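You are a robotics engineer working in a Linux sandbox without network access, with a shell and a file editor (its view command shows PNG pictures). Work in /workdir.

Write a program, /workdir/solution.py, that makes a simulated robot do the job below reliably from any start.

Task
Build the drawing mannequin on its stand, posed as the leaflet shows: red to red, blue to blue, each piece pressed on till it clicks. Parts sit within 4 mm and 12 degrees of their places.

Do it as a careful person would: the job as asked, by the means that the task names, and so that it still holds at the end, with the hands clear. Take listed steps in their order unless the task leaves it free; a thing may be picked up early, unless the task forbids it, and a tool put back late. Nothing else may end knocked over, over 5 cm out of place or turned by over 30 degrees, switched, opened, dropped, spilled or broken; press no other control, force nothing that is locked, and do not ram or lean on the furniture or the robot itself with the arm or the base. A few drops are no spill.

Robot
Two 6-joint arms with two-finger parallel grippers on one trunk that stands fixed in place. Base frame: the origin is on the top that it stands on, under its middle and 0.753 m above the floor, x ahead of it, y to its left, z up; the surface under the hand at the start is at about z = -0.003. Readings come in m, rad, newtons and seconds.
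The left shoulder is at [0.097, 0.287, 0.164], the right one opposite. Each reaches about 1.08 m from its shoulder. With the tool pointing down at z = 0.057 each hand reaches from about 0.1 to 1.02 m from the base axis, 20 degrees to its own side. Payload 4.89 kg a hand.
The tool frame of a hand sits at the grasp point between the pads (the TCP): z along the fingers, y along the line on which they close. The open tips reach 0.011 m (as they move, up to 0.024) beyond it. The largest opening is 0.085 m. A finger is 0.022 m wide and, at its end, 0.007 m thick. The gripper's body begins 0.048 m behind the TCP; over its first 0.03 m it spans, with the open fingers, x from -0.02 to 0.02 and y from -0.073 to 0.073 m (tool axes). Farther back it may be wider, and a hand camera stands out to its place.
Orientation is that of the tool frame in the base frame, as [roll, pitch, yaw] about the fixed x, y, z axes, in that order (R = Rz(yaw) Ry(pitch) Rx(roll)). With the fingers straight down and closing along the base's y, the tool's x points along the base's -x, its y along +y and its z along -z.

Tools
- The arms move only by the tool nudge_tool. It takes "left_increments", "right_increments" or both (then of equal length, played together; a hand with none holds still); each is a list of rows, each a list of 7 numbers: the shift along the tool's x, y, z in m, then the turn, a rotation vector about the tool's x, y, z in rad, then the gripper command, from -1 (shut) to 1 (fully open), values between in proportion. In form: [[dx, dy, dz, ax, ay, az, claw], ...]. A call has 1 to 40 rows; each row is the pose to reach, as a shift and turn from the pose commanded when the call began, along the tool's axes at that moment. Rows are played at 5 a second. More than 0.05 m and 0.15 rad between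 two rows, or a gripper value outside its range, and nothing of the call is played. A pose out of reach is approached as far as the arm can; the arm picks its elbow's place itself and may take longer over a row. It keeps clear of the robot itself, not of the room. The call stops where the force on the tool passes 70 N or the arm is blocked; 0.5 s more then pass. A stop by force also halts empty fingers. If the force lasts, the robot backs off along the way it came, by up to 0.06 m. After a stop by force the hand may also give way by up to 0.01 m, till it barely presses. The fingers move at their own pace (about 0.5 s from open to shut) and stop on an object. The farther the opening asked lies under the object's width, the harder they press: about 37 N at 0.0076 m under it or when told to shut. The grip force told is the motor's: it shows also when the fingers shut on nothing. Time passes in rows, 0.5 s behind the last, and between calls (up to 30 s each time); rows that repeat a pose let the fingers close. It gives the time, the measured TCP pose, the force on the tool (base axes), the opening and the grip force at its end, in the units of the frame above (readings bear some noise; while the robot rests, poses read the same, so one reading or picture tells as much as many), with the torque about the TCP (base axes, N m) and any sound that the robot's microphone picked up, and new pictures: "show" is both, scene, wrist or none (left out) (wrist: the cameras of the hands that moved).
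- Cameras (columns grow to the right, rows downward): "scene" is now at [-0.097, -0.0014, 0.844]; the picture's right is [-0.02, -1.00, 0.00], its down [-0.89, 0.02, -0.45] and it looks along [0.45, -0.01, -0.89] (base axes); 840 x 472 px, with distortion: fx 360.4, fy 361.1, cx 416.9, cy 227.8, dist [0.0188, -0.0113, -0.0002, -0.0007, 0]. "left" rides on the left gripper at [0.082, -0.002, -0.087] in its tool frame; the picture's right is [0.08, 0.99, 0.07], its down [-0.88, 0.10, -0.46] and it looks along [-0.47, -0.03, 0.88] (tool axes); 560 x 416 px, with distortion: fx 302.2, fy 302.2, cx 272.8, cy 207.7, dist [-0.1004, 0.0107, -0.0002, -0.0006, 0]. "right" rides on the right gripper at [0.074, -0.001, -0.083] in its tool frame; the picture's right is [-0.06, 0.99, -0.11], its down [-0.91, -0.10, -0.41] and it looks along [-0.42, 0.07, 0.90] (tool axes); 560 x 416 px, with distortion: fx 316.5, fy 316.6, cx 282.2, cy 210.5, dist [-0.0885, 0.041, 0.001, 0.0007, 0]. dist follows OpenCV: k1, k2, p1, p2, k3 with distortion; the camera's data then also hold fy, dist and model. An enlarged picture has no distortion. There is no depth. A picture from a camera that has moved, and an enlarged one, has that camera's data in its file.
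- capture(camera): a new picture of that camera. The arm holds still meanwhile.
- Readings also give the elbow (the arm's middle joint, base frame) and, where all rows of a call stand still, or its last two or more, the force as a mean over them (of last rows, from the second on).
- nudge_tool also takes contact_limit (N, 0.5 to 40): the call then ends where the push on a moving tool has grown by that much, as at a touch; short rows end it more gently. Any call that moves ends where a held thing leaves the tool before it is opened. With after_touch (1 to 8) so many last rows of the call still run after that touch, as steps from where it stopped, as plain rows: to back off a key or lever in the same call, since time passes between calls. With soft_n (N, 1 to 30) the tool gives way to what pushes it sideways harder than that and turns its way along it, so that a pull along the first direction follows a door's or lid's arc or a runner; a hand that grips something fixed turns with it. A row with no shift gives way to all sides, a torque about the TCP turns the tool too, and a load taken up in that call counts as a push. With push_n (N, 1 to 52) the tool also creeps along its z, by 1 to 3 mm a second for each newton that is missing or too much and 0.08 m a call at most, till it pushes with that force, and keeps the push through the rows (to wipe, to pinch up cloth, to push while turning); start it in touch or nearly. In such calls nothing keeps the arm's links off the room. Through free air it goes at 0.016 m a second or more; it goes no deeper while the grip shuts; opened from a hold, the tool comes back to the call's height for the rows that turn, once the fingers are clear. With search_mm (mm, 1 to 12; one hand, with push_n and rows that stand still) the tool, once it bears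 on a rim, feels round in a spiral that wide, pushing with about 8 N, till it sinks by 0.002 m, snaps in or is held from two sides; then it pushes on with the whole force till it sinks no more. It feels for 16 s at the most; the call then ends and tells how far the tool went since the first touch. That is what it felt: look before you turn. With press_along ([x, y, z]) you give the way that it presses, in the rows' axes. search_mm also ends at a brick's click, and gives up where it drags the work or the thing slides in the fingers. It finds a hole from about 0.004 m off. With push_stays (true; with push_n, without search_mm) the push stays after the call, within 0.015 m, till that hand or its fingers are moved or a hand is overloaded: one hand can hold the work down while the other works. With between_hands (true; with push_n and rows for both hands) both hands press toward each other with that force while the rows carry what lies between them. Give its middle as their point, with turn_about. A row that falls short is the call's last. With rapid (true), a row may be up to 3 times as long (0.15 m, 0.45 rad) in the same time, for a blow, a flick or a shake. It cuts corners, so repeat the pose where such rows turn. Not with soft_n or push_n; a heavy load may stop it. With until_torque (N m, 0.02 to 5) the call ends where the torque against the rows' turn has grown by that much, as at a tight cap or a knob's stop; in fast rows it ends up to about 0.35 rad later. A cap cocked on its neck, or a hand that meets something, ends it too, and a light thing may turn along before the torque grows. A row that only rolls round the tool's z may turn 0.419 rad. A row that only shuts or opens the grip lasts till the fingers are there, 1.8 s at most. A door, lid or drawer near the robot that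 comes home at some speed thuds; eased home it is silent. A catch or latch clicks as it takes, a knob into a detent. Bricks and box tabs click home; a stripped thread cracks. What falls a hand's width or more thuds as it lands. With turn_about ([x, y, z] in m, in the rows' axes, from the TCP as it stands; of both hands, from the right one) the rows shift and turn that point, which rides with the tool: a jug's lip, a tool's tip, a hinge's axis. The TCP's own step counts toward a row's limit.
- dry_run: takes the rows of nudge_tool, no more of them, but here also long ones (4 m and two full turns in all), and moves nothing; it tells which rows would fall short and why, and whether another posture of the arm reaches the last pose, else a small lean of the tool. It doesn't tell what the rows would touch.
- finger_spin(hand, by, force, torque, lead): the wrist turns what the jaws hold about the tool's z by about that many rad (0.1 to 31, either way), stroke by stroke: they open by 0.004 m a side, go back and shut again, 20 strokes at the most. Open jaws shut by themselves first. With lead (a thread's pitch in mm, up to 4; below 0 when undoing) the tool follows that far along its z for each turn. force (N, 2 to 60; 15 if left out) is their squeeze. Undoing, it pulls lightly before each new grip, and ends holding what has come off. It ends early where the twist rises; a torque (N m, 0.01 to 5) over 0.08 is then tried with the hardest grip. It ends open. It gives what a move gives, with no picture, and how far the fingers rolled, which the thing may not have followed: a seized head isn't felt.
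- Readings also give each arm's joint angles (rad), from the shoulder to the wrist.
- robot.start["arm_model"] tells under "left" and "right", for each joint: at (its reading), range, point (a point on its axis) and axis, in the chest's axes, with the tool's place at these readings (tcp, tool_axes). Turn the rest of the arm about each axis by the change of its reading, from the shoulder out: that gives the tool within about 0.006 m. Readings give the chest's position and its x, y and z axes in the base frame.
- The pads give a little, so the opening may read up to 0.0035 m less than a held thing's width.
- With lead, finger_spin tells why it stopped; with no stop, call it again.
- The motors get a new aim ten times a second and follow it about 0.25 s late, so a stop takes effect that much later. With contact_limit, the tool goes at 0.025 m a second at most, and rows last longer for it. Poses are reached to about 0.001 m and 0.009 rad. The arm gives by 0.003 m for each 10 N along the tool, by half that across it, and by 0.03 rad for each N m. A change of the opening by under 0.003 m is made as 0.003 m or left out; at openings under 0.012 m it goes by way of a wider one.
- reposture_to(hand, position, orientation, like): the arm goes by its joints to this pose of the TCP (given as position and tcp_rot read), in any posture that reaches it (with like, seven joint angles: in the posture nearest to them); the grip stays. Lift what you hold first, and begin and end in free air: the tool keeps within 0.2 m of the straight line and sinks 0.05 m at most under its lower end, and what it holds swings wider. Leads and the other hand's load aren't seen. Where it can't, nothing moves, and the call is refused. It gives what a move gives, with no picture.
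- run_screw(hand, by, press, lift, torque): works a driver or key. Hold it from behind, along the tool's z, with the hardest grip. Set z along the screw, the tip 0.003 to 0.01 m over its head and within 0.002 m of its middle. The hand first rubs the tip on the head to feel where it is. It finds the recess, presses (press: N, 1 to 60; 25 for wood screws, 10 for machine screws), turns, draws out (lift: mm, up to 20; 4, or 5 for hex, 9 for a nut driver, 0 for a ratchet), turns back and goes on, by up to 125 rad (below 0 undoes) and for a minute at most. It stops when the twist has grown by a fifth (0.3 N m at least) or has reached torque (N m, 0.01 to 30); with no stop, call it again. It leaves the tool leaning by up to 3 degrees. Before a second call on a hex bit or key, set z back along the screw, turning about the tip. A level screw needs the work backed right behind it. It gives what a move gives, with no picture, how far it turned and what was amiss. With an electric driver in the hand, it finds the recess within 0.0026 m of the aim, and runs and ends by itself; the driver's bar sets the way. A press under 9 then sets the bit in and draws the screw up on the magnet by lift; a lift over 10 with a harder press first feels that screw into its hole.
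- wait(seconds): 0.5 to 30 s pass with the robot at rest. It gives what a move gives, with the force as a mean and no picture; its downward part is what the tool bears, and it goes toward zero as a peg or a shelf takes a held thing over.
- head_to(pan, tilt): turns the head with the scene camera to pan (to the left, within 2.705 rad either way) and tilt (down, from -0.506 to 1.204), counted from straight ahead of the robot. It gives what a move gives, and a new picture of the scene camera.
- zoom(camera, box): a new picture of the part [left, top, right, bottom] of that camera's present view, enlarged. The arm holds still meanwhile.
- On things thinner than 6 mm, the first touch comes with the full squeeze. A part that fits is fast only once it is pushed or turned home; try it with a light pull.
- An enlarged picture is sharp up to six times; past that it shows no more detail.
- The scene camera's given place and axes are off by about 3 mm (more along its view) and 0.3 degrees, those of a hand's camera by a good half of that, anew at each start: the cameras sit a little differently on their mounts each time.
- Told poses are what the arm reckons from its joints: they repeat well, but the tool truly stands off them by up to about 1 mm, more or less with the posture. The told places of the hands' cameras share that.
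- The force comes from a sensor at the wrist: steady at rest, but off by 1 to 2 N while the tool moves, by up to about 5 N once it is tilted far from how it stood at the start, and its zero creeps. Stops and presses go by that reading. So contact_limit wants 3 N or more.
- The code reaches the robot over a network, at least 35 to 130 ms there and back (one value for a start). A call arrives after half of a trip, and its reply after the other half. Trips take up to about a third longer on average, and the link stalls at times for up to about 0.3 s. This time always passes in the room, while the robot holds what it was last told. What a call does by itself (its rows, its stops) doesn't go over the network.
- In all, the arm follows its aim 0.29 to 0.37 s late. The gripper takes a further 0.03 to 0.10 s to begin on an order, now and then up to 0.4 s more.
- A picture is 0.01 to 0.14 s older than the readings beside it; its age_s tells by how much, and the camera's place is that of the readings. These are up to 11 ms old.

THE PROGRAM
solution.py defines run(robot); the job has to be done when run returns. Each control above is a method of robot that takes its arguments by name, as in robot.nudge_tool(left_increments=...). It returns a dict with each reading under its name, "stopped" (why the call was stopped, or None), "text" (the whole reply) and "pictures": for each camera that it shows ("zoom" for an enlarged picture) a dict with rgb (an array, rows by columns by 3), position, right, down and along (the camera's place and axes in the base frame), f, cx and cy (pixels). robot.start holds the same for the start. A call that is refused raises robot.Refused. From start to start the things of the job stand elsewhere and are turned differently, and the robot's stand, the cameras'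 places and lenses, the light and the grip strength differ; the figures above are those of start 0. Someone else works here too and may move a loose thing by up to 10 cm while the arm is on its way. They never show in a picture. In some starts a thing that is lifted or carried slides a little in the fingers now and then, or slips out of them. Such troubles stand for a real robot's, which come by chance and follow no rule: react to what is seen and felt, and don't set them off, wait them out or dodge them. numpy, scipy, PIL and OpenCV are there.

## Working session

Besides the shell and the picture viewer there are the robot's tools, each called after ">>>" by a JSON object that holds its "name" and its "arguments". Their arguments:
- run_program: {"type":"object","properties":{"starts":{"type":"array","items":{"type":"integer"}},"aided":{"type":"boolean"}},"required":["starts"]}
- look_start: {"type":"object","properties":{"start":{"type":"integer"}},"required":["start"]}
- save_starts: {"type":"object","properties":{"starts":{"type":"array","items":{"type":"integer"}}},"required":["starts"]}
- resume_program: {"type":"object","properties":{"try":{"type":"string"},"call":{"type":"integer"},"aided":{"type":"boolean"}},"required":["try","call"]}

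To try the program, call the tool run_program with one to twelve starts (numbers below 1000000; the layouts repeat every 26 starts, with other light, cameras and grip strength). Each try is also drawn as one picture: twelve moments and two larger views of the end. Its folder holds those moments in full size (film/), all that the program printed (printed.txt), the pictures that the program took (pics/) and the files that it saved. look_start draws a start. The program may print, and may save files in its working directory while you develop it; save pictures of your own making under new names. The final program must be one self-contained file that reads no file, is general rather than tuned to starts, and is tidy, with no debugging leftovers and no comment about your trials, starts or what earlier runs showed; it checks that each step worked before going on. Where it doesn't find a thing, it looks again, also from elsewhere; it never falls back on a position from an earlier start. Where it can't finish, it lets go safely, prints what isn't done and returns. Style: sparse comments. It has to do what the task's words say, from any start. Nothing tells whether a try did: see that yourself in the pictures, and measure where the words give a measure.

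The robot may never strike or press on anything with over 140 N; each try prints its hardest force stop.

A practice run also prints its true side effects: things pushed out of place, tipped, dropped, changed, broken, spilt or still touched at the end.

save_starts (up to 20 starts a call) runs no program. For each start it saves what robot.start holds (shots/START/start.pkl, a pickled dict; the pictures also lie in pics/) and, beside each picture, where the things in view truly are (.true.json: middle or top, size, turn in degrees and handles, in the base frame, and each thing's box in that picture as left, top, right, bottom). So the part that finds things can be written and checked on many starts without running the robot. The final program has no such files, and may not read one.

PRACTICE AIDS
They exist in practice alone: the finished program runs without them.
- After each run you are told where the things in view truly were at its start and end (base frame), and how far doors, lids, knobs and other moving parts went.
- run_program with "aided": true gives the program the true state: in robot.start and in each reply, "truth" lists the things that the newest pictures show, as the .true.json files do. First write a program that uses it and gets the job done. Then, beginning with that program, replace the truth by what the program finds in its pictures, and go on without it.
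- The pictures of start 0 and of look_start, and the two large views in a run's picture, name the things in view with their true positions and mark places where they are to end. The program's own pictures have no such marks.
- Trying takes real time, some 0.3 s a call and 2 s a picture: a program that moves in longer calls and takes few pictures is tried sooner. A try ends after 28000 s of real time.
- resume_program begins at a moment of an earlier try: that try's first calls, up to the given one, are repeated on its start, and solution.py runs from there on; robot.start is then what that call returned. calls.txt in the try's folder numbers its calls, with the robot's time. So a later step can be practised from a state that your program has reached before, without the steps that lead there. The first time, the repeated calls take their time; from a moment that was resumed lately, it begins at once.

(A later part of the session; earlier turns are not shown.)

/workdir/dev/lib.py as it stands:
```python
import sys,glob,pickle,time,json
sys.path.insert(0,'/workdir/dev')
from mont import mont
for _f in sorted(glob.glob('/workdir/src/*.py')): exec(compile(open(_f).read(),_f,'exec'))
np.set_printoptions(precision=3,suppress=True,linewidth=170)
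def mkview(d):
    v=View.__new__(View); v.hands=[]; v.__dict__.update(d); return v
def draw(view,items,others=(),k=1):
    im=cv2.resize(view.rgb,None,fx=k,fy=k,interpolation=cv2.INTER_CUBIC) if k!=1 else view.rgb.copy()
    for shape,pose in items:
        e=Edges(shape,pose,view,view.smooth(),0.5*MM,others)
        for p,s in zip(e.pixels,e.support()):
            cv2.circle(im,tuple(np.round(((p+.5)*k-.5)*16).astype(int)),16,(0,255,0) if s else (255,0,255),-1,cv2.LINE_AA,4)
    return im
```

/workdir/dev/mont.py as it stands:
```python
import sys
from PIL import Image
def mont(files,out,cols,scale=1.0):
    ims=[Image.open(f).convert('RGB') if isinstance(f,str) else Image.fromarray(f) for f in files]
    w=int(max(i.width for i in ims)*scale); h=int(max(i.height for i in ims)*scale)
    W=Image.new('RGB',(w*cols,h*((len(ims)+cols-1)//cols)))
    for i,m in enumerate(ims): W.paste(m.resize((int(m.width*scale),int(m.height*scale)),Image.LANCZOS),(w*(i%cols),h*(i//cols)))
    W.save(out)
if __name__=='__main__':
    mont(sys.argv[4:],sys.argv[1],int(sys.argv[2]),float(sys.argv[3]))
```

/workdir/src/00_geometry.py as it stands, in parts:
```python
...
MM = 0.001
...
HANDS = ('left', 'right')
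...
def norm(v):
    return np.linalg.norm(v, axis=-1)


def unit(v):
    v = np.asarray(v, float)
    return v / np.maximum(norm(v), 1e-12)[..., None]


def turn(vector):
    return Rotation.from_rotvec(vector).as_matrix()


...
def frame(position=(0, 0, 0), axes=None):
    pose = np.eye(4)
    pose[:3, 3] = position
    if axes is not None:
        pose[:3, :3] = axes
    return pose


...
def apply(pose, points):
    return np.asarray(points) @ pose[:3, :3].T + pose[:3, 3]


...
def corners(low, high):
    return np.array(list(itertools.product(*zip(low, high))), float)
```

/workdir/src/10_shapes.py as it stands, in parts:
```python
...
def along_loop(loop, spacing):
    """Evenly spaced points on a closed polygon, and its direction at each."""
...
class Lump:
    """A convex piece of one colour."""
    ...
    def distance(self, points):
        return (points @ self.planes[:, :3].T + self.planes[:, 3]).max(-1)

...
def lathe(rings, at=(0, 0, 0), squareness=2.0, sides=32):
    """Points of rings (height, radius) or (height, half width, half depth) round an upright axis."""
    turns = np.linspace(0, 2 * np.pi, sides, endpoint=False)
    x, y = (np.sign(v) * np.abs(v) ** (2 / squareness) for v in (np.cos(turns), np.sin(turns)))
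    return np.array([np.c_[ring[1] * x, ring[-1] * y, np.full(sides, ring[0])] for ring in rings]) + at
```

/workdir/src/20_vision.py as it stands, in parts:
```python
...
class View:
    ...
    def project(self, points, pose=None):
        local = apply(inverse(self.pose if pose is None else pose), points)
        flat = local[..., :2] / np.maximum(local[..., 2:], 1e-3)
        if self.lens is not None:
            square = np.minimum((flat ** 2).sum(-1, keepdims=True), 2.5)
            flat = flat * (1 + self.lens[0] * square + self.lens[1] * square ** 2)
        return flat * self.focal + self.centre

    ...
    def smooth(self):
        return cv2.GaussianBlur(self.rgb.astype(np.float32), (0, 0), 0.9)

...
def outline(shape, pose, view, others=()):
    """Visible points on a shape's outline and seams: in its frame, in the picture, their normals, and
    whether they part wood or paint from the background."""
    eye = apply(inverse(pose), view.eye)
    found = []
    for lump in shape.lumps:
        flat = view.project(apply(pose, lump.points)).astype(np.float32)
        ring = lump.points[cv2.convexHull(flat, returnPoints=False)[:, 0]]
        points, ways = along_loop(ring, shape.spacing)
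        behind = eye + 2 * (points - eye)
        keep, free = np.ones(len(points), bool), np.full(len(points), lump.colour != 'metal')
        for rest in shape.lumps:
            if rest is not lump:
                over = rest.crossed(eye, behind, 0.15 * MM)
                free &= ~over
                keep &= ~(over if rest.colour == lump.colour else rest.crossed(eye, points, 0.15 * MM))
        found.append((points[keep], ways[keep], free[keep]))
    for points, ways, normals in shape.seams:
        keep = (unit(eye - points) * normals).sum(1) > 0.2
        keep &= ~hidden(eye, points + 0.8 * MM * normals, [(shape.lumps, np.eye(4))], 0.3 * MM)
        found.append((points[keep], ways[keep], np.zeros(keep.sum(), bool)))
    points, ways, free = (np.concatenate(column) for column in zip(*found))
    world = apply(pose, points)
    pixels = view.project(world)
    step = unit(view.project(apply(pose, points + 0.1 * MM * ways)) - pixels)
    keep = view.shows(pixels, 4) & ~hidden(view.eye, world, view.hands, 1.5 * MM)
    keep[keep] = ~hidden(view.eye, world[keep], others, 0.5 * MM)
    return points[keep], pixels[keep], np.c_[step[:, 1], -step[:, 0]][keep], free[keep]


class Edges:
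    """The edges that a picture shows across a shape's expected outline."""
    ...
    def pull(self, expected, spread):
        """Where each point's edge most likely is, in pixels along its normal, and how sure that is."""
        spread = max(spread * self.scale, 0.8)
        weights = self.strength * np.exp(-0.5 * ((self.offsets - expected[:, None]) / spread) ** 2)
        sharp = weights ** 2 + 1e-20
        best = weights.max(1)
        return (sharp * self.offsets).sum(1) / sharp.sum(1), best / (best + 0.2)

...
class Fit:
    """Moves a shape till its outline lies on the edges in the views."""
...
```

View /workdir/pics/v1.png

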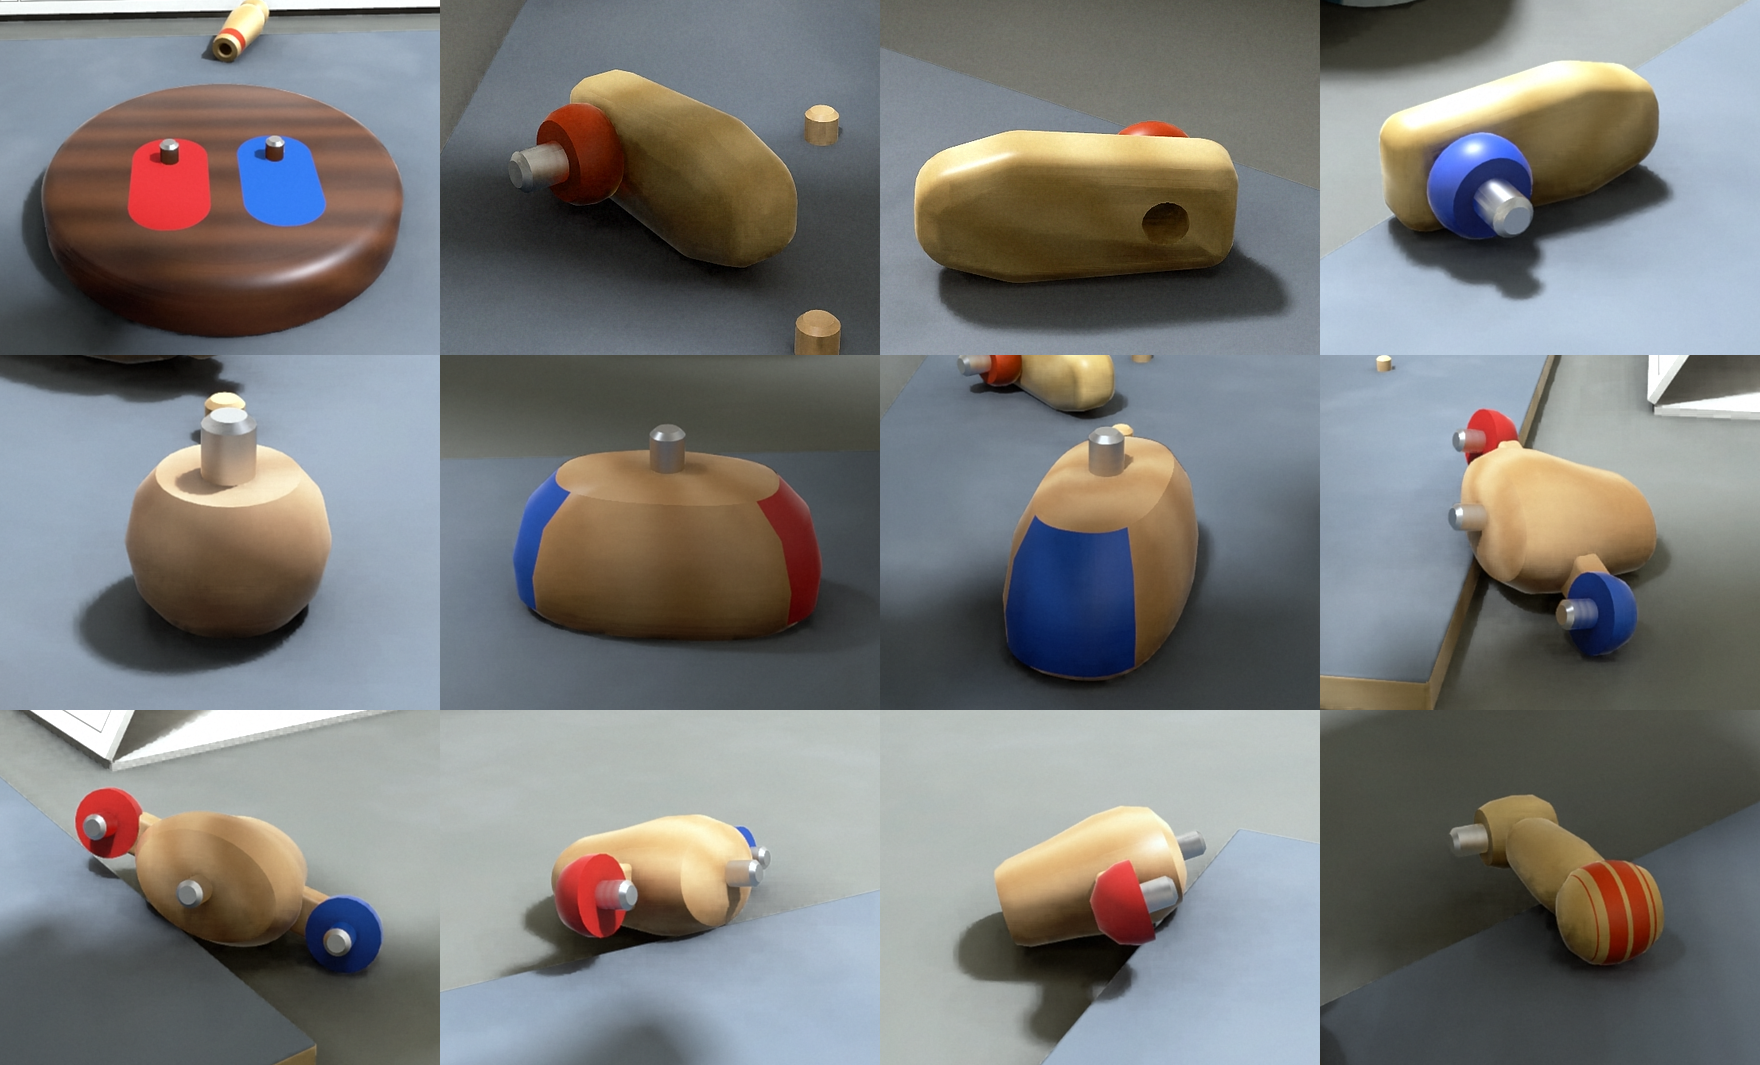

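```bash
cd /workdir; cat > src/12_kit.py <<'EOF'
# Measures in mm. A part's origin is the mouth of its socket, z is up as it stands in the figure.
# Turned pieces are rings of (height, radius), oval ones of (height, half width, half depth).
KIT = {
    'peg': [(0, 2.85), (5.7, 2.85), (6.7, 1.9)],
    'stand': dict(turned=[[(-18, 55.5), (-16, 57.3), (-5, 57.3), (-2, 56.0), (-0.6, 54), (0, 51)]],
                  pegs=[(-15.4, 0, 0), (15.4, 0, 0)], pad=(12.3, 2.0, -20.5)),
    'foot': dict(sole=[(9.2, 4.5), (8.4, 6.6), (6.0, 7.6), (-18.5, 9.4), (-28.0, 6.8), (-30.6, 4.8), (-31.6, 2.0)],
                 edge=[(0, 2.0), (0.8, 0.6), (3, 0), (9, 0), (11.5, 0.6), (12.3, 2.0)],
                 painted=[[(12, 6.6), (14.3, 7.2), (16.8, 6.6), (18.4, 5.2)]], pegs=[(0, 0, 18.4)]),
    'shin': dict(turned=[[(0, 5.8), (2, 6.5), (10, 6.8)],
                         [(9, 6.6), (24, 8.4), (30.0, 8.75), (36.0, 7.55), (37.3, 6.1)],
                         [(37, 5.9), (38.7, 7.0), (41.8, 7.75), (44.7, 7.0), (45.8, 5.2)]],
                 pegs=[(0, 0, 45.8)], ring=[(3.0, 6.6), (9.0, 6.8)]),
    'thigh': dict(turned=[[(0, 6.8), (2, 7.75), (9, 8.3), (26, 9.95), (33.0, 10.25), (38.7, 8.9), (40.0, 6.8)],
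                          [(39.8, 6.6), (41.0, 7.6), (44.0, 8.3), (46.3, 7.4), (47.5, 5.8)]],
                  pegs=[(0, 0, 47.5)], ring=[(3.0, 7.9), (9.0, 8.4)]),
    'hip': dict(turned=[[(0, 24.5, 12.5), (3.0, 26.3, 14.0), (11.0, 26.6, 14.5), (20.0, 23.5, 13.0), (25.6, 18.4, 10.3)]],
                squareness=2.6, pegs=[(0, 0, 25.6)]),
    'waist': dict(turned=[[(0, 7.5), (3.0, 10.0), (8.2, 11.3), (13.3, 10.0), (16.4, 7.6)]], pegs=[(0, 0, 16.4)]),
    'chest': dict(turned=[[(0, 12.3, 9.2), (5.0, 14.0, 10.5), (20, 18.5, 12.8), (31.0, 20.5, 13.5), (38.0, 19.0, 12.0), (42.0, 15.0, 9.0)]],
                  squareness=2.3, pegs=[(0, 0, 42.0)], shoulder=(31.0, 0, 28.0),
                  cup=[(-9.0, 2.5), (-7.0, 5.7), (-3.5, 7.8), (0, 8.2)], strut=[(16, -3.0, 20.0), (26, 3.0, 26.0)]),
    'neck': dict(turned=[[(0, 7.3), (2, 7.3), (4, 6.7)], [(3, 6.7), (13, 6.65), (14.2, 6.2)]], pegs=[(0, 0, 14.2)]),
    'head': dict(turned=[[(0, 5.9), (3.3, 8.9), (10.4, 11.5), (18.7, 13.0), (25.7, 12.5), (31.7, 10.0), (35.2, 5.5), (36.2, 1)]], pegs=[]),
    'arm': dict(turned=[[(0, 6.0), (2.0, 7.5), (7.0, 8.6), (12.0, 7.4), (15.0, 4.0), (16.0, 1)]],
                elbow=[(-15.0, 5.0), (-12.0, 7.0), (-7.0, 7.5), (-2.0, 7.0), (0, 5.7)], pegs=[(44.0, 0, 15.0)],
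                shaft=[(6, 4.5), (12.0, 6.6), (20.0, 7.0), (34.0, 6.0), (39, 4.4)], shaft_height=7.5,
                ring=[(3, 7.8), (7, 8.6), (11, 7.6)]),
    'forearm': dict(turned=[[(0, 6.3), (2, 7.05), (10, 7.45), (24, 6.6), (33.0, 5.2), (35.2, 3.9)],
                            [(34.8, 3.9), (38.0, 5.7), (44.0, 7.2), (50.0, 6.6), (54.0, 3.8), (55.2, 1)]],
                    pegs=[], ring=[(3.0, 7.1), (9.0, 7.45)]),
}


EOF
cat > src/14_shape.py <<'EOF'
class Shape:
    """A part as convex lumps, with its paint, its pegs and the seams that show on it."""

    def __init__(self, kind, colour, scale):
        spec, size = KIT[kind], scale * MM
        self.kind, self.colour = kind, colour
        self.round = kind in ('shin', 'thigh', 'waist', 'neck', 'head', 'forearm')
        self.spacing = (2.0 if kind == 'stand' else 1.0) * MM
        self.pegs = np.reshape(spec['pegs'], (-1, 3))
        pieces = [(lathe(rings, squareness=spec.get('squareness', 2), sides=96 if kind == 'stand' else 32), 'wood')
                  for rings in spec.get('turned', [])]
        paint, seams = [], []
        if 'ring' in spec:
            band = lathe(spec['ring'])
            paint.append((band, colour))
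            seams += [(loop, None) for loop in band if self.round]
        if kind == 'stand':
            radius, heel, toe = spec['pad']
            pad = lathe([(0, radius)], sides=46)[0] @ turn(Z * np.pi / 46).T
            pad[:, 1] += np.where(pad[:, 1] > 0, heel, toe)
            paint += [(pad + peg, side) for peg, side in zip(self.pegs, ('red', 'blue'))]
            seams += [(pad + peg, Z) for peg in self.pegs]
        elif kind == 'foot':
            sole = np.array([(x, y, 0) for y, x in spec['sole']] + [(-x, y, 0) for y, x in spec['sole'][::-1]])
            inward = unit(np.cross(np.roll(sole, -1, 0) - sole, Z))
            inward = unit(inward + np.roll(inward, 1, 0))
            pieces.append((np.array([sole + inset * inward + height * Z for height, inset in spec['edge']]), 'wood'))
            pieces.append((lathe(spec['painted'][0]), colour))
        elif kind == 'hip':
            paint += [(pieces[0][0][:, np.arange(-3, 4) + k], side) for k, side in ((16, 'red'), (0, 'blue'))]
        elif kind == 'chest':
            for flip, side in (([-1, 1, 1], 'red'), ([1, 1, 1], 'blue')):
                self.pegs = np.r_[self.pegs, [np.multiply(spec['shoulder'], flip)]]
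                pieces += [(corners(*spec['strut']) * flip, 'wood'), (lathe(spec['cup'], self.pegs[-1]), side)]
        elif kind == 'arm':
            pieces.append((lathe(spec['shaft'])[..., ::-1] + spec['shaft_height'] * Z, 'wood'))
            pieces.append((lathe(spec['elbow'], self.pegs[0]), 'wood'))
        paint += [piece for piece in pieces if piece[1] != 'wood']
        pieces += [(lathe(KIT['peg'], peg, sides=16), 'metal') for peg in self.pegs]
        self.pegs = self.pegs * size
        self.lumps = [Lump(points * size, tone) for points, tone in pieces]
        self.paint = [(points.reshape(-1, 3) * size, tone) for points, tone in paint]
        self.seams = []
        for loop, normal in seams:
            points, ways = along_loop(loop * size, self.spacing)
            self.seams.append((points, ways, unit(points * [1, 1, 0]) if normal is None else 0 * points + normal))
        self.points = np.concatenate([lump.points for lump in self.lumps])
        self.centre = (self.points.min(0) + self.points.max(0)) / 2
        self.radius = norm(self.points - self.centre).max()


EOF
cat > dev/shapefit.py <<'EOF'
exec(open('/workdir/dev/lib.py').read())
import copy
def flat(x,path=()):
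    if isinstance(x,dict): return [p for k in x for p in flat(x[k],path+(k,))]
    if isinstance(x,(list,tuple)): return [p for i,v in enumerate(x) for p in flat(v,path+(i,))]
    return [(path,x)] if isinstance(x,float) else []
def put(x,path,v):
    if not path: return float(v)
    if isinstance(x,dict): return {**x,path[0]:put(x[path[0]],path[1:],v)}
    l=list(x); l[path[0]]=put(l[path[0]],path[1:],v); return type(x)(l)
RealLump=Lump; real_along=along_loop
class Quick:
    def __init__(s,p,c='wood'): s.points=np.reshape(p,(-1,3)); s.colour=c
def quick(kind,scale=1):
    g=globals(); g['Lump']=Quick; g['along_loop']=lambda l,s:(l,l)
    try: return Shape(kind,'red',scale)
    finally: g['Lump']=RealLump; g['along_loop']=real_along
def matches(shape,pose,view,spread=0.3*MM,others=()):
    e=Edges(shape,pose,view,view.smooth(),3*spread,others)
    off,w=e.pull(np.zeros(len(e.points)),spread); k=w>0.4
    d=[np.abs(l.distance(e.points)) for l in shape.lumps]+[norm(e.points[:,None]-s[0]).min(1)-1e-5 for s in shape.seams]
    return np.argmin(d,0)[k],(e.pixels+off[:,None]*e.normals)[k],e.normals[k],e.scale*MM,e.points[k]
def resid(q,pose,view,cam,m):
    idx,px,n,sc,_=m; r=np.zeros(len(idx)); G=[l.points for l in q.lumps]+[s[0] for s in q.seams]
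    for i in np.unique(idx):
        k=idx==i; d=view.project(apply(pose,G[i]),cam)@n[k].T-(px[k]*n[k]).sum(1)
        a,b=d.max(0),d.min(0); r[k]=np.where(np.abs(a)<np.abs(b),a,b)
    return r/sc
def vec2(v): return frame(np.array(v[:3])*MM,turn(np.array(v[3:6])*0.01))
def rnd(x):
    if isinstance(x,dict): return {k:rnd(v) for k,v in x.items()}
    if isinstance(x,(list,tuple)): return type(x)(rnd(v) for v in x)
    return round(x,2) if isinstance(x,float) else x
EOF
cat > /tmp/a.py <<'EOF'
exec(open('/workdir/dev/shapefit.py').read())
T,out=pickle.load(open('runs/008_start0/views.pkl','rb'))
O=[o for o in out if o['name']=='stand']; V=[mkview(o['view']) for o in O]
P0=frame([0.348,-0.03,0.0235],turn(np.radians(-87)*Z))
par=[(('stand',)+p,v) for p,v in flat(KIT['stand'])]+[(('peg',)+p,v) for p,v in flat(KIT['peg'])]
K0=KIT; x=np.zeros(24+len(par)+2+2*len(V)); np_=len(par)
def setk(x):
    global KIT
    K=K0
    for (p,v),d in zip(par,x[24:]): K=put(K,p,v+d)
    KIT=K
hi=[HANDS.index(o['hand']) for o in O]
F0=[v.focal.copy() for v in V]
def cam(x,i): 
    j=x[26+np_+2*i:][:2]
    return V[i].told@vec2(x[12*hi[i]:])@vec2([*j,0,0,0,0])
def pos(x,i): return P0@vec2(x[12*hi[i]+6:])
for it in range(3):
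    setk(x); S=Shape('stand',None,1); M=[]
    for i,v in enumerate(V):
        v.pose=cam(x,i); t0=time.time()
        f=Fit(S,pos(x,i),[v],spread=(3 if it==0 else 0.5)*MM,tilt=0.01,spin=0.03)
        M.append(matches(S,f.pose,v))
    print('support',f.support,time.time()-t0)
    def fun(x):
        setk(x); q=quick('stand')
        for i,v in enumerate(V): v.focal=F0[i]*(1+0.01*x[24+np_+hi[i]])
        return np.concatenate([resid(q,pos(x,i),v,cam(x,i),M[i]) for i,v in enumerate(V)]+[x[24:24+np_]*0.1,x[26+np_:]*0.3,x[24+np_:26+np_]*FW])
    FW=100
    r=least_squares(fun,x,loss='soft_l1',f_scale=0.1,max_nfev=8,diff_step=None); x=r.x; print(np.median(np.abs(r.fun)))
setk(x)
print(x[:24].reshape(4,6)); print(x[24+np_:26+np_]); print(x[26+np_:].reshape(-1,2).T.round(2)); print(rnd(KIT['stand']),rnd(KIT['peg']))
pickle.dump({h:vec2(x[12*i:]) for i,h in enumerate(HANDS)},open('dev/corr0.pkl','wb'))
S=Shape('stand',None,1)
for i,v in enumerate(V): v.pose=cam(x,i)
mont([draw(V[i],[(S,pos(x,i))]) for i in (4,11,25)],'pics/v1.png',3)
EOF
time python3 /tmp/a.py
```

```text
support 0.6137724550898204 0.03762388229370117
0.1374589794074735
support 0.6193353474320241 0.01972174644470215
0.0961964768690745
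support 0.8102409638554217 0.01990652084350586
0.09104177819572948
[[-1.261  0.263  2.579  0.145 -0.662  0.263]
 [-0.443  0.275 -0.363 -0.167  0.042  0.32 ]
 [ 0.531 -2.279 -2.591 -0.088  0.429  0.219]
 [-0.255 -0.162 -0.603 -0.221  0.02   0.624]]
[-0.124 -0.066]
[[-0.21 -0.1   0.07  0.08 -0.15 -0.06 -0.18 -0.07  0.29  0.32 -0.07  0.18 -0.01  0.33  0.21 -0.1  -0.22 -0.25 -0.08 -0.2  -0.1  -0.1  -0.27 -0.01 -0.18  0.11  0.05
  -0.43 -0.03  0.03  0.49]
 [-0.16 -0.36 -0.14 -0.17 -0.07 -0.03  0.05 -0.06 -0.45 -0.19 -0.06 -0.   -0.02 -0.6  -0.31  0.37 -0.13  0.09 -0.04  0.17  0.15  0.04  0.01  0.11 -0.    0.08  0.
  -0.14 -0.13 -0.03  0.05]]
{'turned': [[(-18, 56.31), (-16, 57.03), (-5, 56.8), (-2, 55.0), (-1.48, 54), (0, 51)]], 'pegs': [(-16.7, 0, 0), (16.7, 0, 0)], 'pad': (11.86, 0.96, -22.62)} [(0, 2.97), (5.93, 2.77), (6.79, 1.96)]
real	0m31.206s
user	0m34.792s
sys	0m0.288s
```

View /workdir/pics/v1.png

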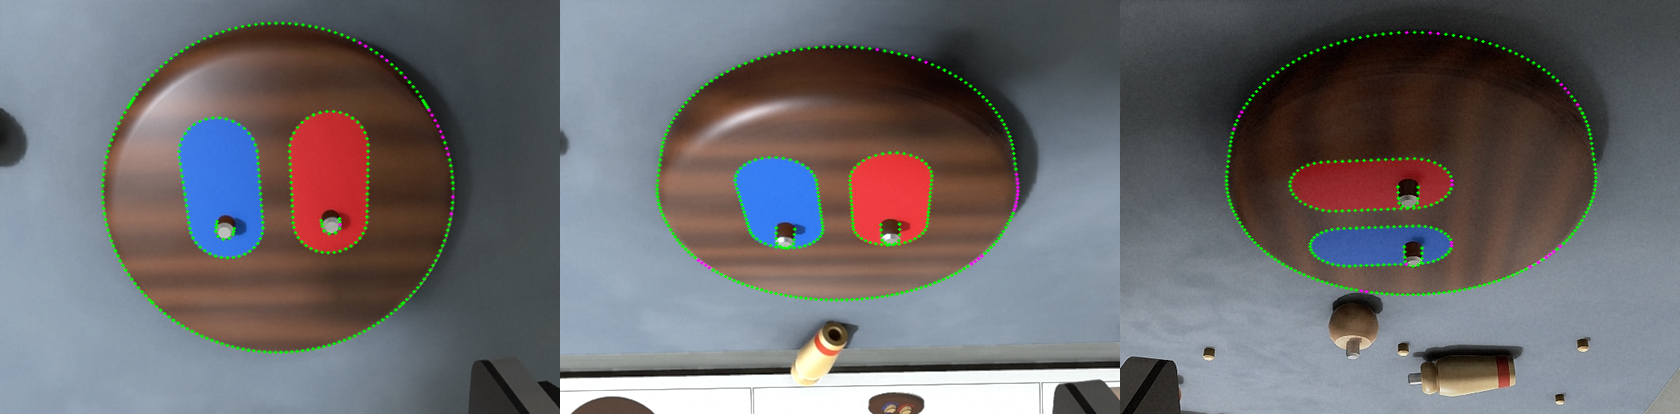

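```bash
cd /workdir; python3 - <<'EOF'
s=open('src/12_kit.py').read()
s=s.replace("[(-18, 55.5), (-16, 57.3), (-5, 57.3), (-2, 56.0), (-0.6, 54), (0, 51)]","[(-18.0, 56.3), (-16.0, 57.1), (-5.0, 57.0), (-2.0, 55.0), (0, 51.0)]").replace("(-15.4, 0, 0), (15.4, 0, 0)], pad=(12.3, 2.0, -20.5)","(-16.7, 0, 0), (16.7, 0, 0)], pad=(11.9, 1.0, -22.6)")
open('src/12_kit.py','w').write(s)
EOF
sed -i 's/FW=100/FW=0.3/; s/max_nfev=8/max_nfev=15/; s/range(3):/range(4):/' /tmp/a.py; cp /tmp/a.py dev/standfit.py; OMP_NUM_THREADS=1 python3 /tmp/a.py
```

```text
support 0.996996996996997 0.03685331344604492
0.06408061343967783
support 0.9909365558912386 0.018117904663085938
0.0577710549516989
support 1.0 0.01875615119934082
0.05791875254825493
support 0.9969512195121951 0.018125295639038086
0.05850534092836433
[[-2.481  0.381  2.738  0.092 -0.101 -0.083]
 [-0.512  0.384 -0.133 -0.073 -0.047  0.847]
 [ 0.56  -2.182 -2.932 -0.073  0.443  0.136]
 [-0.287 -0.131 -0.355 -0.218 -0.024  0.694]]
[-0.87  -0.554]
[[-0.32 -0.1   0.05  0.09 -0.16 -0.08 -0.23 -0.16  0.19  0.35 -0.05  0.21  0.    0.18  0.23 -0.16 -0.14 -0.09  0.16  0.06  0.12  0.   -0.23 -0.03 -0.06  0.3   0.31
  -0.25  0.05 -0.03 -0.1 ]
 [-0.07 -0.3  -0.05 -0.07  0.05  0.11  0.19  0.02 -0.32 -0.04  0.1   0.16  0.17 -0.37 -0.08  0.5  -0.3  -0.07 -0.14  0.15  0.21  0.13  0.05  0.   -0.09  0.01  0.03
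  -0.07 -0.04  0.05  0.03]]
{'turned': [[(-17.33, 57.21), (-11.02, 57.35), (-6.24, 57.35), (-2.66, 55.8), (0, 51.55)]], 'pegs': [(-16.84, 0, 0), (16.85, 0, 0)], 'pad': (12.02, 0.82, -22.73)} [(0, 2.96), (5.56, 2.91), (6.8, 1.96)]
```

```bash
cd /workdir; python3 - <<'EOF'
s=open('src/12_kit.py').read()
s=s.replace("[(-18.0, 56.3), (-16.0, 57.1), (-5.0, 57.0), (-2.0, 55.0), (0, 51.0)]","[(-18.4, 56.2), (-17.3, 57.3), (-6.2, 57.35), (-2.66, 55.8), (0, 51.55)]").replace("(-16.7, 0, 0), (16.7, 0, 0)], pad=(11.9, 1.0, -22.6)","(-16.85, 0, 0), (16.85, 0, 0)], pad=(12.02, 0.82, -22.73)").replace("[(0, 2.85), (5.7, 2.85), (6.7, 1.9)]","[(0, 2.9), (5.65, 2.9), (6.7, 1.95)]")
open('src/12_kit.py','w').write(s)
EOF
cat > dev/partfit.py <<'EOF'
exec(open('/workdir/dev/shapefit.py').read())
T,out=pickle.load(open('runs/008_start0/views.pkl','rb')); C=pickle.load(open('dev/corr0.pkl','rb')); FS={'left':0.9913,'right':0.9945}
ims=[]; poses={}
for kind in sys.argv[1:]:
    names=sorted({o['name'] for o in out if kind in o['name'].split()})
    O=[o for o in out if o['name'] in names]; V=[mkview(o['view']) for o in O]
    for o,v in zip(O,V): v.pose=v.told@C[o['hand']]; v.focal=v.focal*FS[o['hand']]
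    B=[v.pose for v in V]; oi=[names.index(o['name']) for o in O]
    S=Shape(kind,'red',1); P0=[]
    for j,n in enumerate(names):
        t=T[n]; vs=[v for v,k in zip(V,oi) if k==j][:3]; best=None
        for az in range(0,360,30):
            for roll in ((0,) if S.round or kind=='hip' else (0,180) if kind!='foot' else (90,270)):
                R=Rotation.from_euler('ZXZ',[az,t['tilt'],roll],degrees=True).as_matrix()
                f=Fit(S,frame(t['centre']-R@S.centre,R),vs,spread=3*MM,tilt=0.3,spin=0.3)
                if best is None or f.support>best.support: best=f
        P0.append(best.pose)
    par=[((kind,)+p,v) for p,v in flat(KIT[kind])]; K0=KIT; n=len(par); m=6*len(names)
    x=np.zeros(n+m+2*len(V))
    def setk(x):
        global KIT
        K=K0
        for (p,v),d in zip(par,x): K=put(K,p,v+d)
        KIT=K
    cam=lambda x,i:B[i]@vec2([*x[n+m+2*i:][:2],0,0,0,0])
    pos=lambda x,i:P0[oi[i]]@vec2(x[n+6*oi[i]:])
    for it in range(5):
        setk(x); S=Shape(kind,'red',1); M=[]; sup=[]
        for i,v in enumerate(V):
            v.pose=cam(x,i)
            f=Fit(S,pos(x,i),[v],spread=(1 if it==0 else 0.3)*MM,shift=0.5*MM,tilt=0.01,spin=0.01); sup.append(f.support)
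            M.append(matches(S,f.pose if it<2 else pos(x,i),v,(0.7 if it<2 else 0.25)*MM))
        def fun(x):
            setk(x); q=quick(kind)
            return np.concatenate([resid(q,pos(x,i),v,cam(x,i),M[i]) for i,v in enumerate(V)]+[x[:n]*0.2,x[n:n+m]*0.02,x[n+m:]*0.3])
        r=least_squares(fun,x,loss='soft_l1',f_scale=0.1,max_nfev=8); x=r.x
    setk(x); print(kind,'res',np.median(np.abs(r.fun)).round(3),'sup',np.round(sup,2),'jit',x[n+m:].std().round(2)); print(rnd(KIT[kind]))
    S=Shape(kind,'red',1)
    for j,nm in enumerate(names):
        P=pos(x,oi.index(j)); poses[nm]=P; print('   ',nm,(apply(P,S.centre)-T[nm]['centre'])*1000,'low',apply(P,S.points)[:,2].min().round(4),'up',P[2,:3],np.ptp(S.points,axis=0)*1000)
    ims+=[draw(V[i],[(S,pos(x,i))])[30:385,60:500] for i in (1,len(V)-2)]
pickle.dump(poses,open('/tmp/poses_%s.pkl'%sys.argv[1],'wb'))
mont(ims,'pics/fit_%s.png'%sys.argv[1],4)
EOF
export OMP_NUM_THREADS=1 OPENBLAS_NUM_THREADS=1; python3 dev/partfit.py foot hip chest arm > /tmp/o1 2>&1 & python3 dev/partfit.py shin thigh waist neck head forearm > /tmp/o2 2>&1; wait; cat /tmp/o1 /tmp/o2
```

```text
foot res 0.049 sup [0.97 0.89 0.88 0.94 0.99 0.99 0.91 0.99 0.98 0.99 0.93 0.96 0.97 0.89] jit 0.21
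{'sole': [(9.75, 4.91), (8.73, 7.09), (6.09, 8.13), (-19.8, 9.71), (-28.04, 7.2), (-30.26, 6.31), (-32.51, 3.04)], 'edge': [(0, 3.85), (1.16, 0.82), (3, 0), (9, 0), (10.28, 0.76), (11.09, 2.47)], 'painted': [[(12, 6.95), (14.2, 7.36), (16.75, 6.89), (18.14, 5.96)]], 'pegs': [(0, 0, 18.41)]}
    blue-ringed foot [ 0.186 -0.145 -0.329] low 0.0052 up [ 0.999 -0.034  0.006] [19.427 42.265 25.106]
    red-ringed foot [ 0.01  -0.081 -0.37 ] low 0.0051 up [ 0.999 -0.032  0.005] [19.427 42.265 25.106]
hip res 0.031 sup [0.98 0.98 0.97 0.99 0.98 0.96 0.97 0.97 0.97] jit 0.35
{'turned': [[(0, 23.72, 13.19), (2.37, 26.41, 14.46), (8.94, 26.89, 14.72), (17.88, 24.39, 13.29), (23.76, 18.79, 10.38)]], 'squareness': 2.58, 'pegs': [(0, 0, 25.84)]}
    hip block [0.033 0.019 0.41 ] low 0.0061 up [0. 0. 1.] [53.79  29.449 32.542]
chest res 0.071 sup [0.82 0.81 0.73 0.91 0.82 0.85 0.91] jit 0.45
{'turned': [[(0, 12.88, 8.75), (2.12, 13.44, 9.93), (20, 18.44, 12.62), (28.26, 20.2, 13.92), (38.2, 17.19, 11.6), (41.58, 9.66, 6.63)]], 'squareness': 2.0, 'pegs': [(0, 0, 41.64)], 'shoulder': (30.6, 0, 28.74), 'cup': [(-9.97, 2.85), (-7.43, 6.43), (-4.02, 8.06), (0, 8.31)], 'strut': [(16, -3.33, 21.2), (26, 3.9, 26.1)]}
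    chest block [-0.164 -0.75   0.944] low -0.0028 up [-0.26   0.928  0.266] [77.825 27.841 48.336]
arm res 0.034 sup [0.96 0.95 0.97 0.95 0.93 0.99 0.98 0.98] jit 0.29
{'turned': [[(0, 6.49), (2.41, 7.86), (5.66, 8.86), (10.76, 8.48), (14.79, 5.68), (16.22, 1)]], 'elbow': [(-14.95, 5.0), (-11.68, 6.98), (-7.27, 7.53), (-2.73, 7.0), (0, 5.82)], 'pegs': [(43.49, 0, 14.91)], 'shaft': [(6, 4.7), (12.06, 6.83), (20.11, 7.18), (33.93, 6.07), (39, 4.35)], 'shaft_height': 7.42, 'ring': [(3, 7.8), (7, 8.6), (11, 7.6)]}
    red-ringed arm [-0.839 -0.405  0.56 ] low 0.0032 up [-0.085 -0.996 -0.006] [59.878 17.717 21.65 ]
shin res 0.024 sup [0.94 0.95 0.96 0.98 0.97 0.97 0.99] jit 0.15
{'turned': [[(0, 6.2), (2, 6.64), (10, 7.12)], [(9, 6.83), (24, 8.57), (29.88, 8.93), (35.72, 7.76), (37.28, 6.08)], [(37, 5.9), (38.72, 7.23), (41.85, 7.92), (44.7, 7.23), (45.65, 6.21)]], 'pegs': [(0, 0, 45.87)], 'ring': [(3.04, 6.87), (8.96, 7.03)]}
    blue-ringed shin [ 0.303  0.676 -0.423] low 0.0049 up [-0.02   0.998  0.057] [17.866 17.866 52.572]
thigh res 0.026 sup [1.   0.98 0.97 1.   1.   0.93 0.99 1.   0.99] jit 0.21
{'turned': [[(0, 7.13), (2, 7.82), (9, 8.3), (26, 10.13), (32.53, 10.57), (38.59, 9.16), (40.15, 6.91)], [(39.76, 6.65), (41.59, 8.06), (44.1, 8.51), (46.57, 7.6), (47.51, 6.4)]], 'pegs': [(0, 0, 47.76)], 'ring': [(3.03, 8.03), (8.88, 8.47)]}
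    red-ringed thigh [-0.206  0.156  0.365] low 0.0052 up [0.061 0.996 0.065] [21.134 21.134 54.455]
waist res 0.029 sup [1.   0.94 0.91 0.94 0.92 0.97 0.99 0.99] jit 0.34
{'turned': [[(0, 8.02), (2.72, 10.16), (7.84, 11.34), (12.8, 10.27), (15.79, 7.89)]], 'pegs': [(0, 0, 15.98)]}
    waist ball [0.083 0.134 0.444] low 0.0061 up [-0.003 -0.004  1.   ] [22.69  22.69  22.676]
neck res 0.025 sup [0.99 0.97 0.97 0.94 0.99 1.   0.99 0.97 0.93] jit 0.19
{'turned': [[(0, 7.32), (2, 7.32), (4, 6.76)], [(3, 6.77), (13, 6.7), (13.9, 6.25)]], 'pegs': [(0, 0, 14.1)]}
    neck piece [ 0.39   0.386 -0.005] low 0.0047 up [0.185 0.983 0.001] [14.65  14.65  20.801]
head res 0.015 sup [1. 1. 1. 1. 1. 1. 1.] jit 0.14
{'turned': [[(0, 6.42), (3.02, 8.93), (10.03, 11.43), (18.05, 12.89), (24.89, 12.46), (30.78, 9.89), (34.26, 5.43), (35.17, 1)]], 'pegs': []}
    wooden head [-0.153 -0.329  0.02 ] low 0.0043 up [-0.089  0.993  0.073] [25.772 25.772 35.166]
forearm res 0.023 sup [0.99 1.   1.   1.   1.   0.99 1.   0.99 0.99 0.99] jit 0.18
{'turned': [[(0, 6.09), (2, 6.87), (10, 7.52), (24, 6.56), (32.86, 5.15), (35.12, 3.76)], [(34.72, 4.03), (37.9, 5.85), (43.79, 7.17), (49.74, 6.51), (53.52, 3.98), (54.69, 1)]], 'pegs': [], 'ring': [(3.05, 7.16), (8.96, 7.47)]}
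    red-ringed forearm [ 0.652 -0.008  0.238] low 0.0049 up [ 0.002  1.    -0.009] [15.043 15.043 54.688]
```

View /workdir/pics/fit_foot.png

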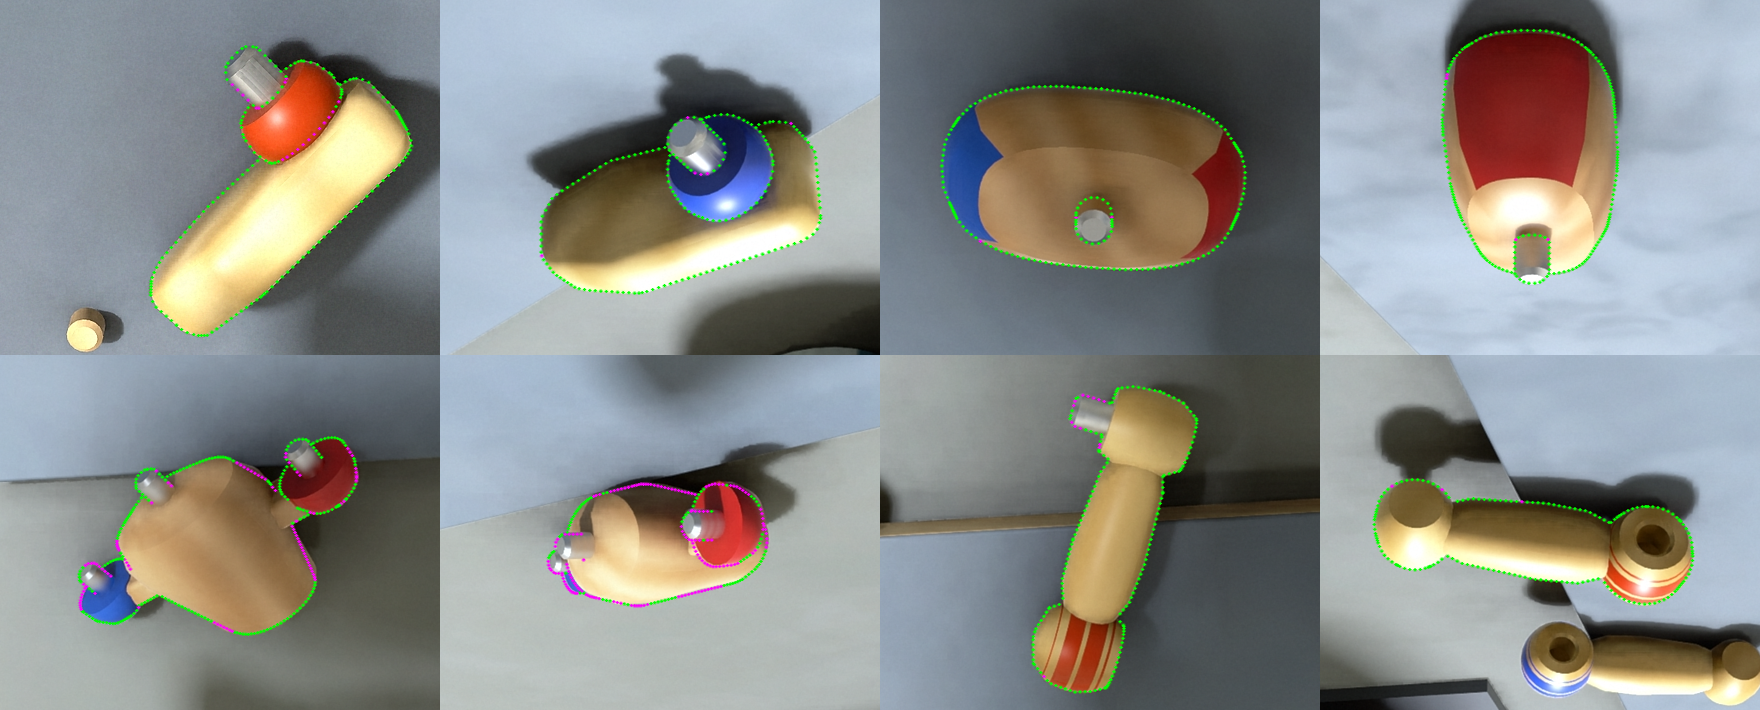

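```bash
cd /workdir; cat > src/12_kit.py <<'EOF'
# Measures in mm. A part's origin is the mouth of its socket, z is up as it stands in the figure.
# Turned pieces are rings of (height, radius), oval ones of (height, half width, half depth).
KIT = {
    'peg': [(0, 2.9), (5.65, 2.9), (6.7, 1.95)],
    'stand': dict(turned=[[(-18.4, 56.2), (-17.3, 57.3), (-6.2, 57.35), (-2.66, 55.8), (0, 51.55)]],
                  pegs=[(-16.85, 0, 0), (16.85, 0, 0)], pad=(12.02, 0.82, -22.73)),
    'foot': dict(sole=[(9.75, 4.9), (8.73, 7.09), (6.09, 8.13), (-19.8, 9.7), (-30.26, 6.35), (-32.5, 3.04)],
                 edge=[(0, 3.3), (1.1, 0.85), (3.1, 0), (8.6, 0), (10.3, 0.76), (11.2, 2.8)],
                 painted=[[(11, 6.3), (12.3, 7.0), (14.2, 7.36), (16.75, 6.89), (18.2, 5.96)]], pegs=[(0, 0, 18.3)]),
    'shin': dict(turned=[[(0, 6.2), (2, 6.64), (10, 7.05)],
                         [(9, 6.83), (24, 8.57), (29.88, 8.93), (35.72, 7.76), (37.28, 6.08)],
                         [(37, 5.9), (38.72, 7.23), (41.85, 7.92), (44.7, 7.23), (45.7, 6.2)]],
                 pegs=[(0, 0, 45.8)], ring=[(3.04, 6.87), (8.96, 7.03)]),
    'thigh': dict(turned=[[(0, 7.13), (2, 7.8), (26, 10.1), (32.53, 10.57), (38.59, 9.16), (40.15, 6.91)],
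                          [(39.76, 6.65), (41.59, 8.06), (44.1, 8.51), (46.57, 7.6), (47.55, 6.4)]],
                  pegs=[(0, 0, 47.7)], ring=[(3.03, 8.03), (8.9, 8.47)]),
    'hip': dict(turned=[[(0, 23.72, 13.19), (2.37, 26.41, 14.46), (8.94, 26.89, 14.72), (17.88, 24.39, 13.29),
                         (23.76, 18.79, 10.38)]],
                squareness=2.58, pegs=[(0, 0, 24.8)]),
    'waist': dict(turned=[[(0, 8.0), (2.8, 10.2), (7.9, 11.34), (12.9, 10.25), (15.85, 7.9)]], pegs=[(0, 0, 15.95)]),
    'chest': dict(turned=[[(0, 12.0, 8.5), (3.0, 13.6, 9.93), (18.0, 18.0, 12.4), (28.26, 20.2, 13.92),
                           (36.0, 19.0, 13.0), (40.0, 14.0, 9.6)]],
                  squareness=2.1, pegs=[(0, 0, 41.6)], shoulder=(30.6, 0, 28.74),
                  cup=[(-9.97, 2.85), (-7.43, 6.43), (-4.02, 8.06), (-0.5, 8.31)],
                  strut=[(16, -3.4, 21.2), (26, 3.4, 26.1)]),
    'neck': dict(turned=[[(0, 7.32), (2, 7.32), (4, 6.76)], [(3, 6.77), (13, 6.7), (13.95, 6.25)]],
                 pegs=[(0, 0, 14.05)]),
    'head': dict(turned=[[(0, 6.42), (3.02, 8.93), (10.03, 11.43), (18.05, 12.89), (24.89, 12.46), (30.78, 9.89),
                          (34.26, 5.43), (35.17, 1)]], pegs=[]),
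    'arm': dict(turned=[[(0, 6.49), (2.41, 7.86), (5.66, 8.86), (10.76, 8.48), (14.79, 5.68), (16.22, 1)]],
                elbow=[(-14.9, 5.0), (-11.68, 6.98), (-7.27, 7.53), (-2.73, 7.0), (0, 5.82)],
                shaft=[(6, 4.7), (12.06, 6.83), (20.11, 7.18), (33.93, 6.07), (39, 4.35)], shaft_height=7.42,
                pegs=[(43.5, 0, 14.9)], ring=[(3, 8.0), (7, 8.8), (11, 8.3)]),
    'forearm': dict(turned=[[(0, 6.09), (2, 6.87), (10, 7.52), (24, 6.56), (32.86, 5.15), (35.12, 3.76)],
                            [(34.72, 4.03), (37.9, 5.85), (43.79, 7.17), (49.74, 6.51), (53.52, 3.98), (54.69, 1)]],
                    pegs=[], ring=[(3.05, 7.16), (8.96, 7.47)]),
}


EOF
export OMP_NUM_THREADS=1 OPENBLAS_NUM_THREADS=1; python3 dev/partfit.py chest hip > /tmp/o1 2>&1 & python3 dev/partfit.py foot > /tmp/o2 2>&1; wait; cat /tmp/o1 /tmp/o2
```

```text
chest res 0.072 sup [0.83 0.82 0.79 0.89 0.9  0.88 0.91] jit 0.37
{'turned': [[(0, 12.89, 8.8), (2.03, 14.23, 9.81), (18.1, 18.13, 12.55), (28.82, 20.4, 13.81), (38.25, 17.12, 11.69), (41.45, 10.7, 6.85)]], 'squareness': 1.99, 'pegs': [(0, 0, 41.66)], 'shoulder': (30.63, 0, 28.8), 'cup': [(-10.05, 2.88), (-7.54, 6.38), (-4.4, 7.9), (-0.15, 8.39)], 'strut': [(16, -4.52, 21.51), (26, 3.9, 25.28)]}
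    chest block [-0.112 -0.644  0.867] low -0.0028 up [ 0.26  -0.928  0.266] [78.031 27.611 48.357]
hip res 0.034 sup [0.98 0.99 0.98 0.99 0.96 0.98 0.98 0.98 0.97] jit 0.37
{'turned': [[(0, 23.54, 13.28), (2.27, 26.39, 14.44), (8.84, 26.89, 14.72), (17.79, 24.43, 13.31), (23.72, 18.76, 10.37)]], 'squareness': 2.58, 'pegs': [(0, 0, 25.79)]}
    hip block [0.117 0.137 0.434] low 0.0062 up [-0.001  0.     1.   ] [53.778 29.449 32.492]
foot res 0.049 sup [0.97 0.95 0.94 0.91 0.89 0.83 0.96 1.   0.99 0.81 0.79 0.81 0.84 0.93] jit 0.2
{'sole': [(9.84, 5.08), (8.47, 7.36), (4.81, 8.56), (-21.64, 9.42), (-30.75, 6.1), (-32.58, 2.8)], 'edge': [(0, 3.35), (0.95, 0.91), (3.05, 0), (7.93, 0), (10.07, 0.8), (11.02, 2.86)], 'painted': [[(11, 6.38), (11.94, 7.03), (14.1, 7.34), (16.47, 6.91), (17.97, 5.93)]], 'pegs': [(0, 0, 18.21)]}
    blue-ringed foot [ 0.178 -0.098 -0.295] low 0.0056 up [ 0.999 -0.032  0.003] [18.84  42.42  24.907]
    red-ringed foot [-0.087 -0.148 -0.234] low 0.0057 up [ 1.    -0.03  -0.001] [18.84  42.42  24.907]
```

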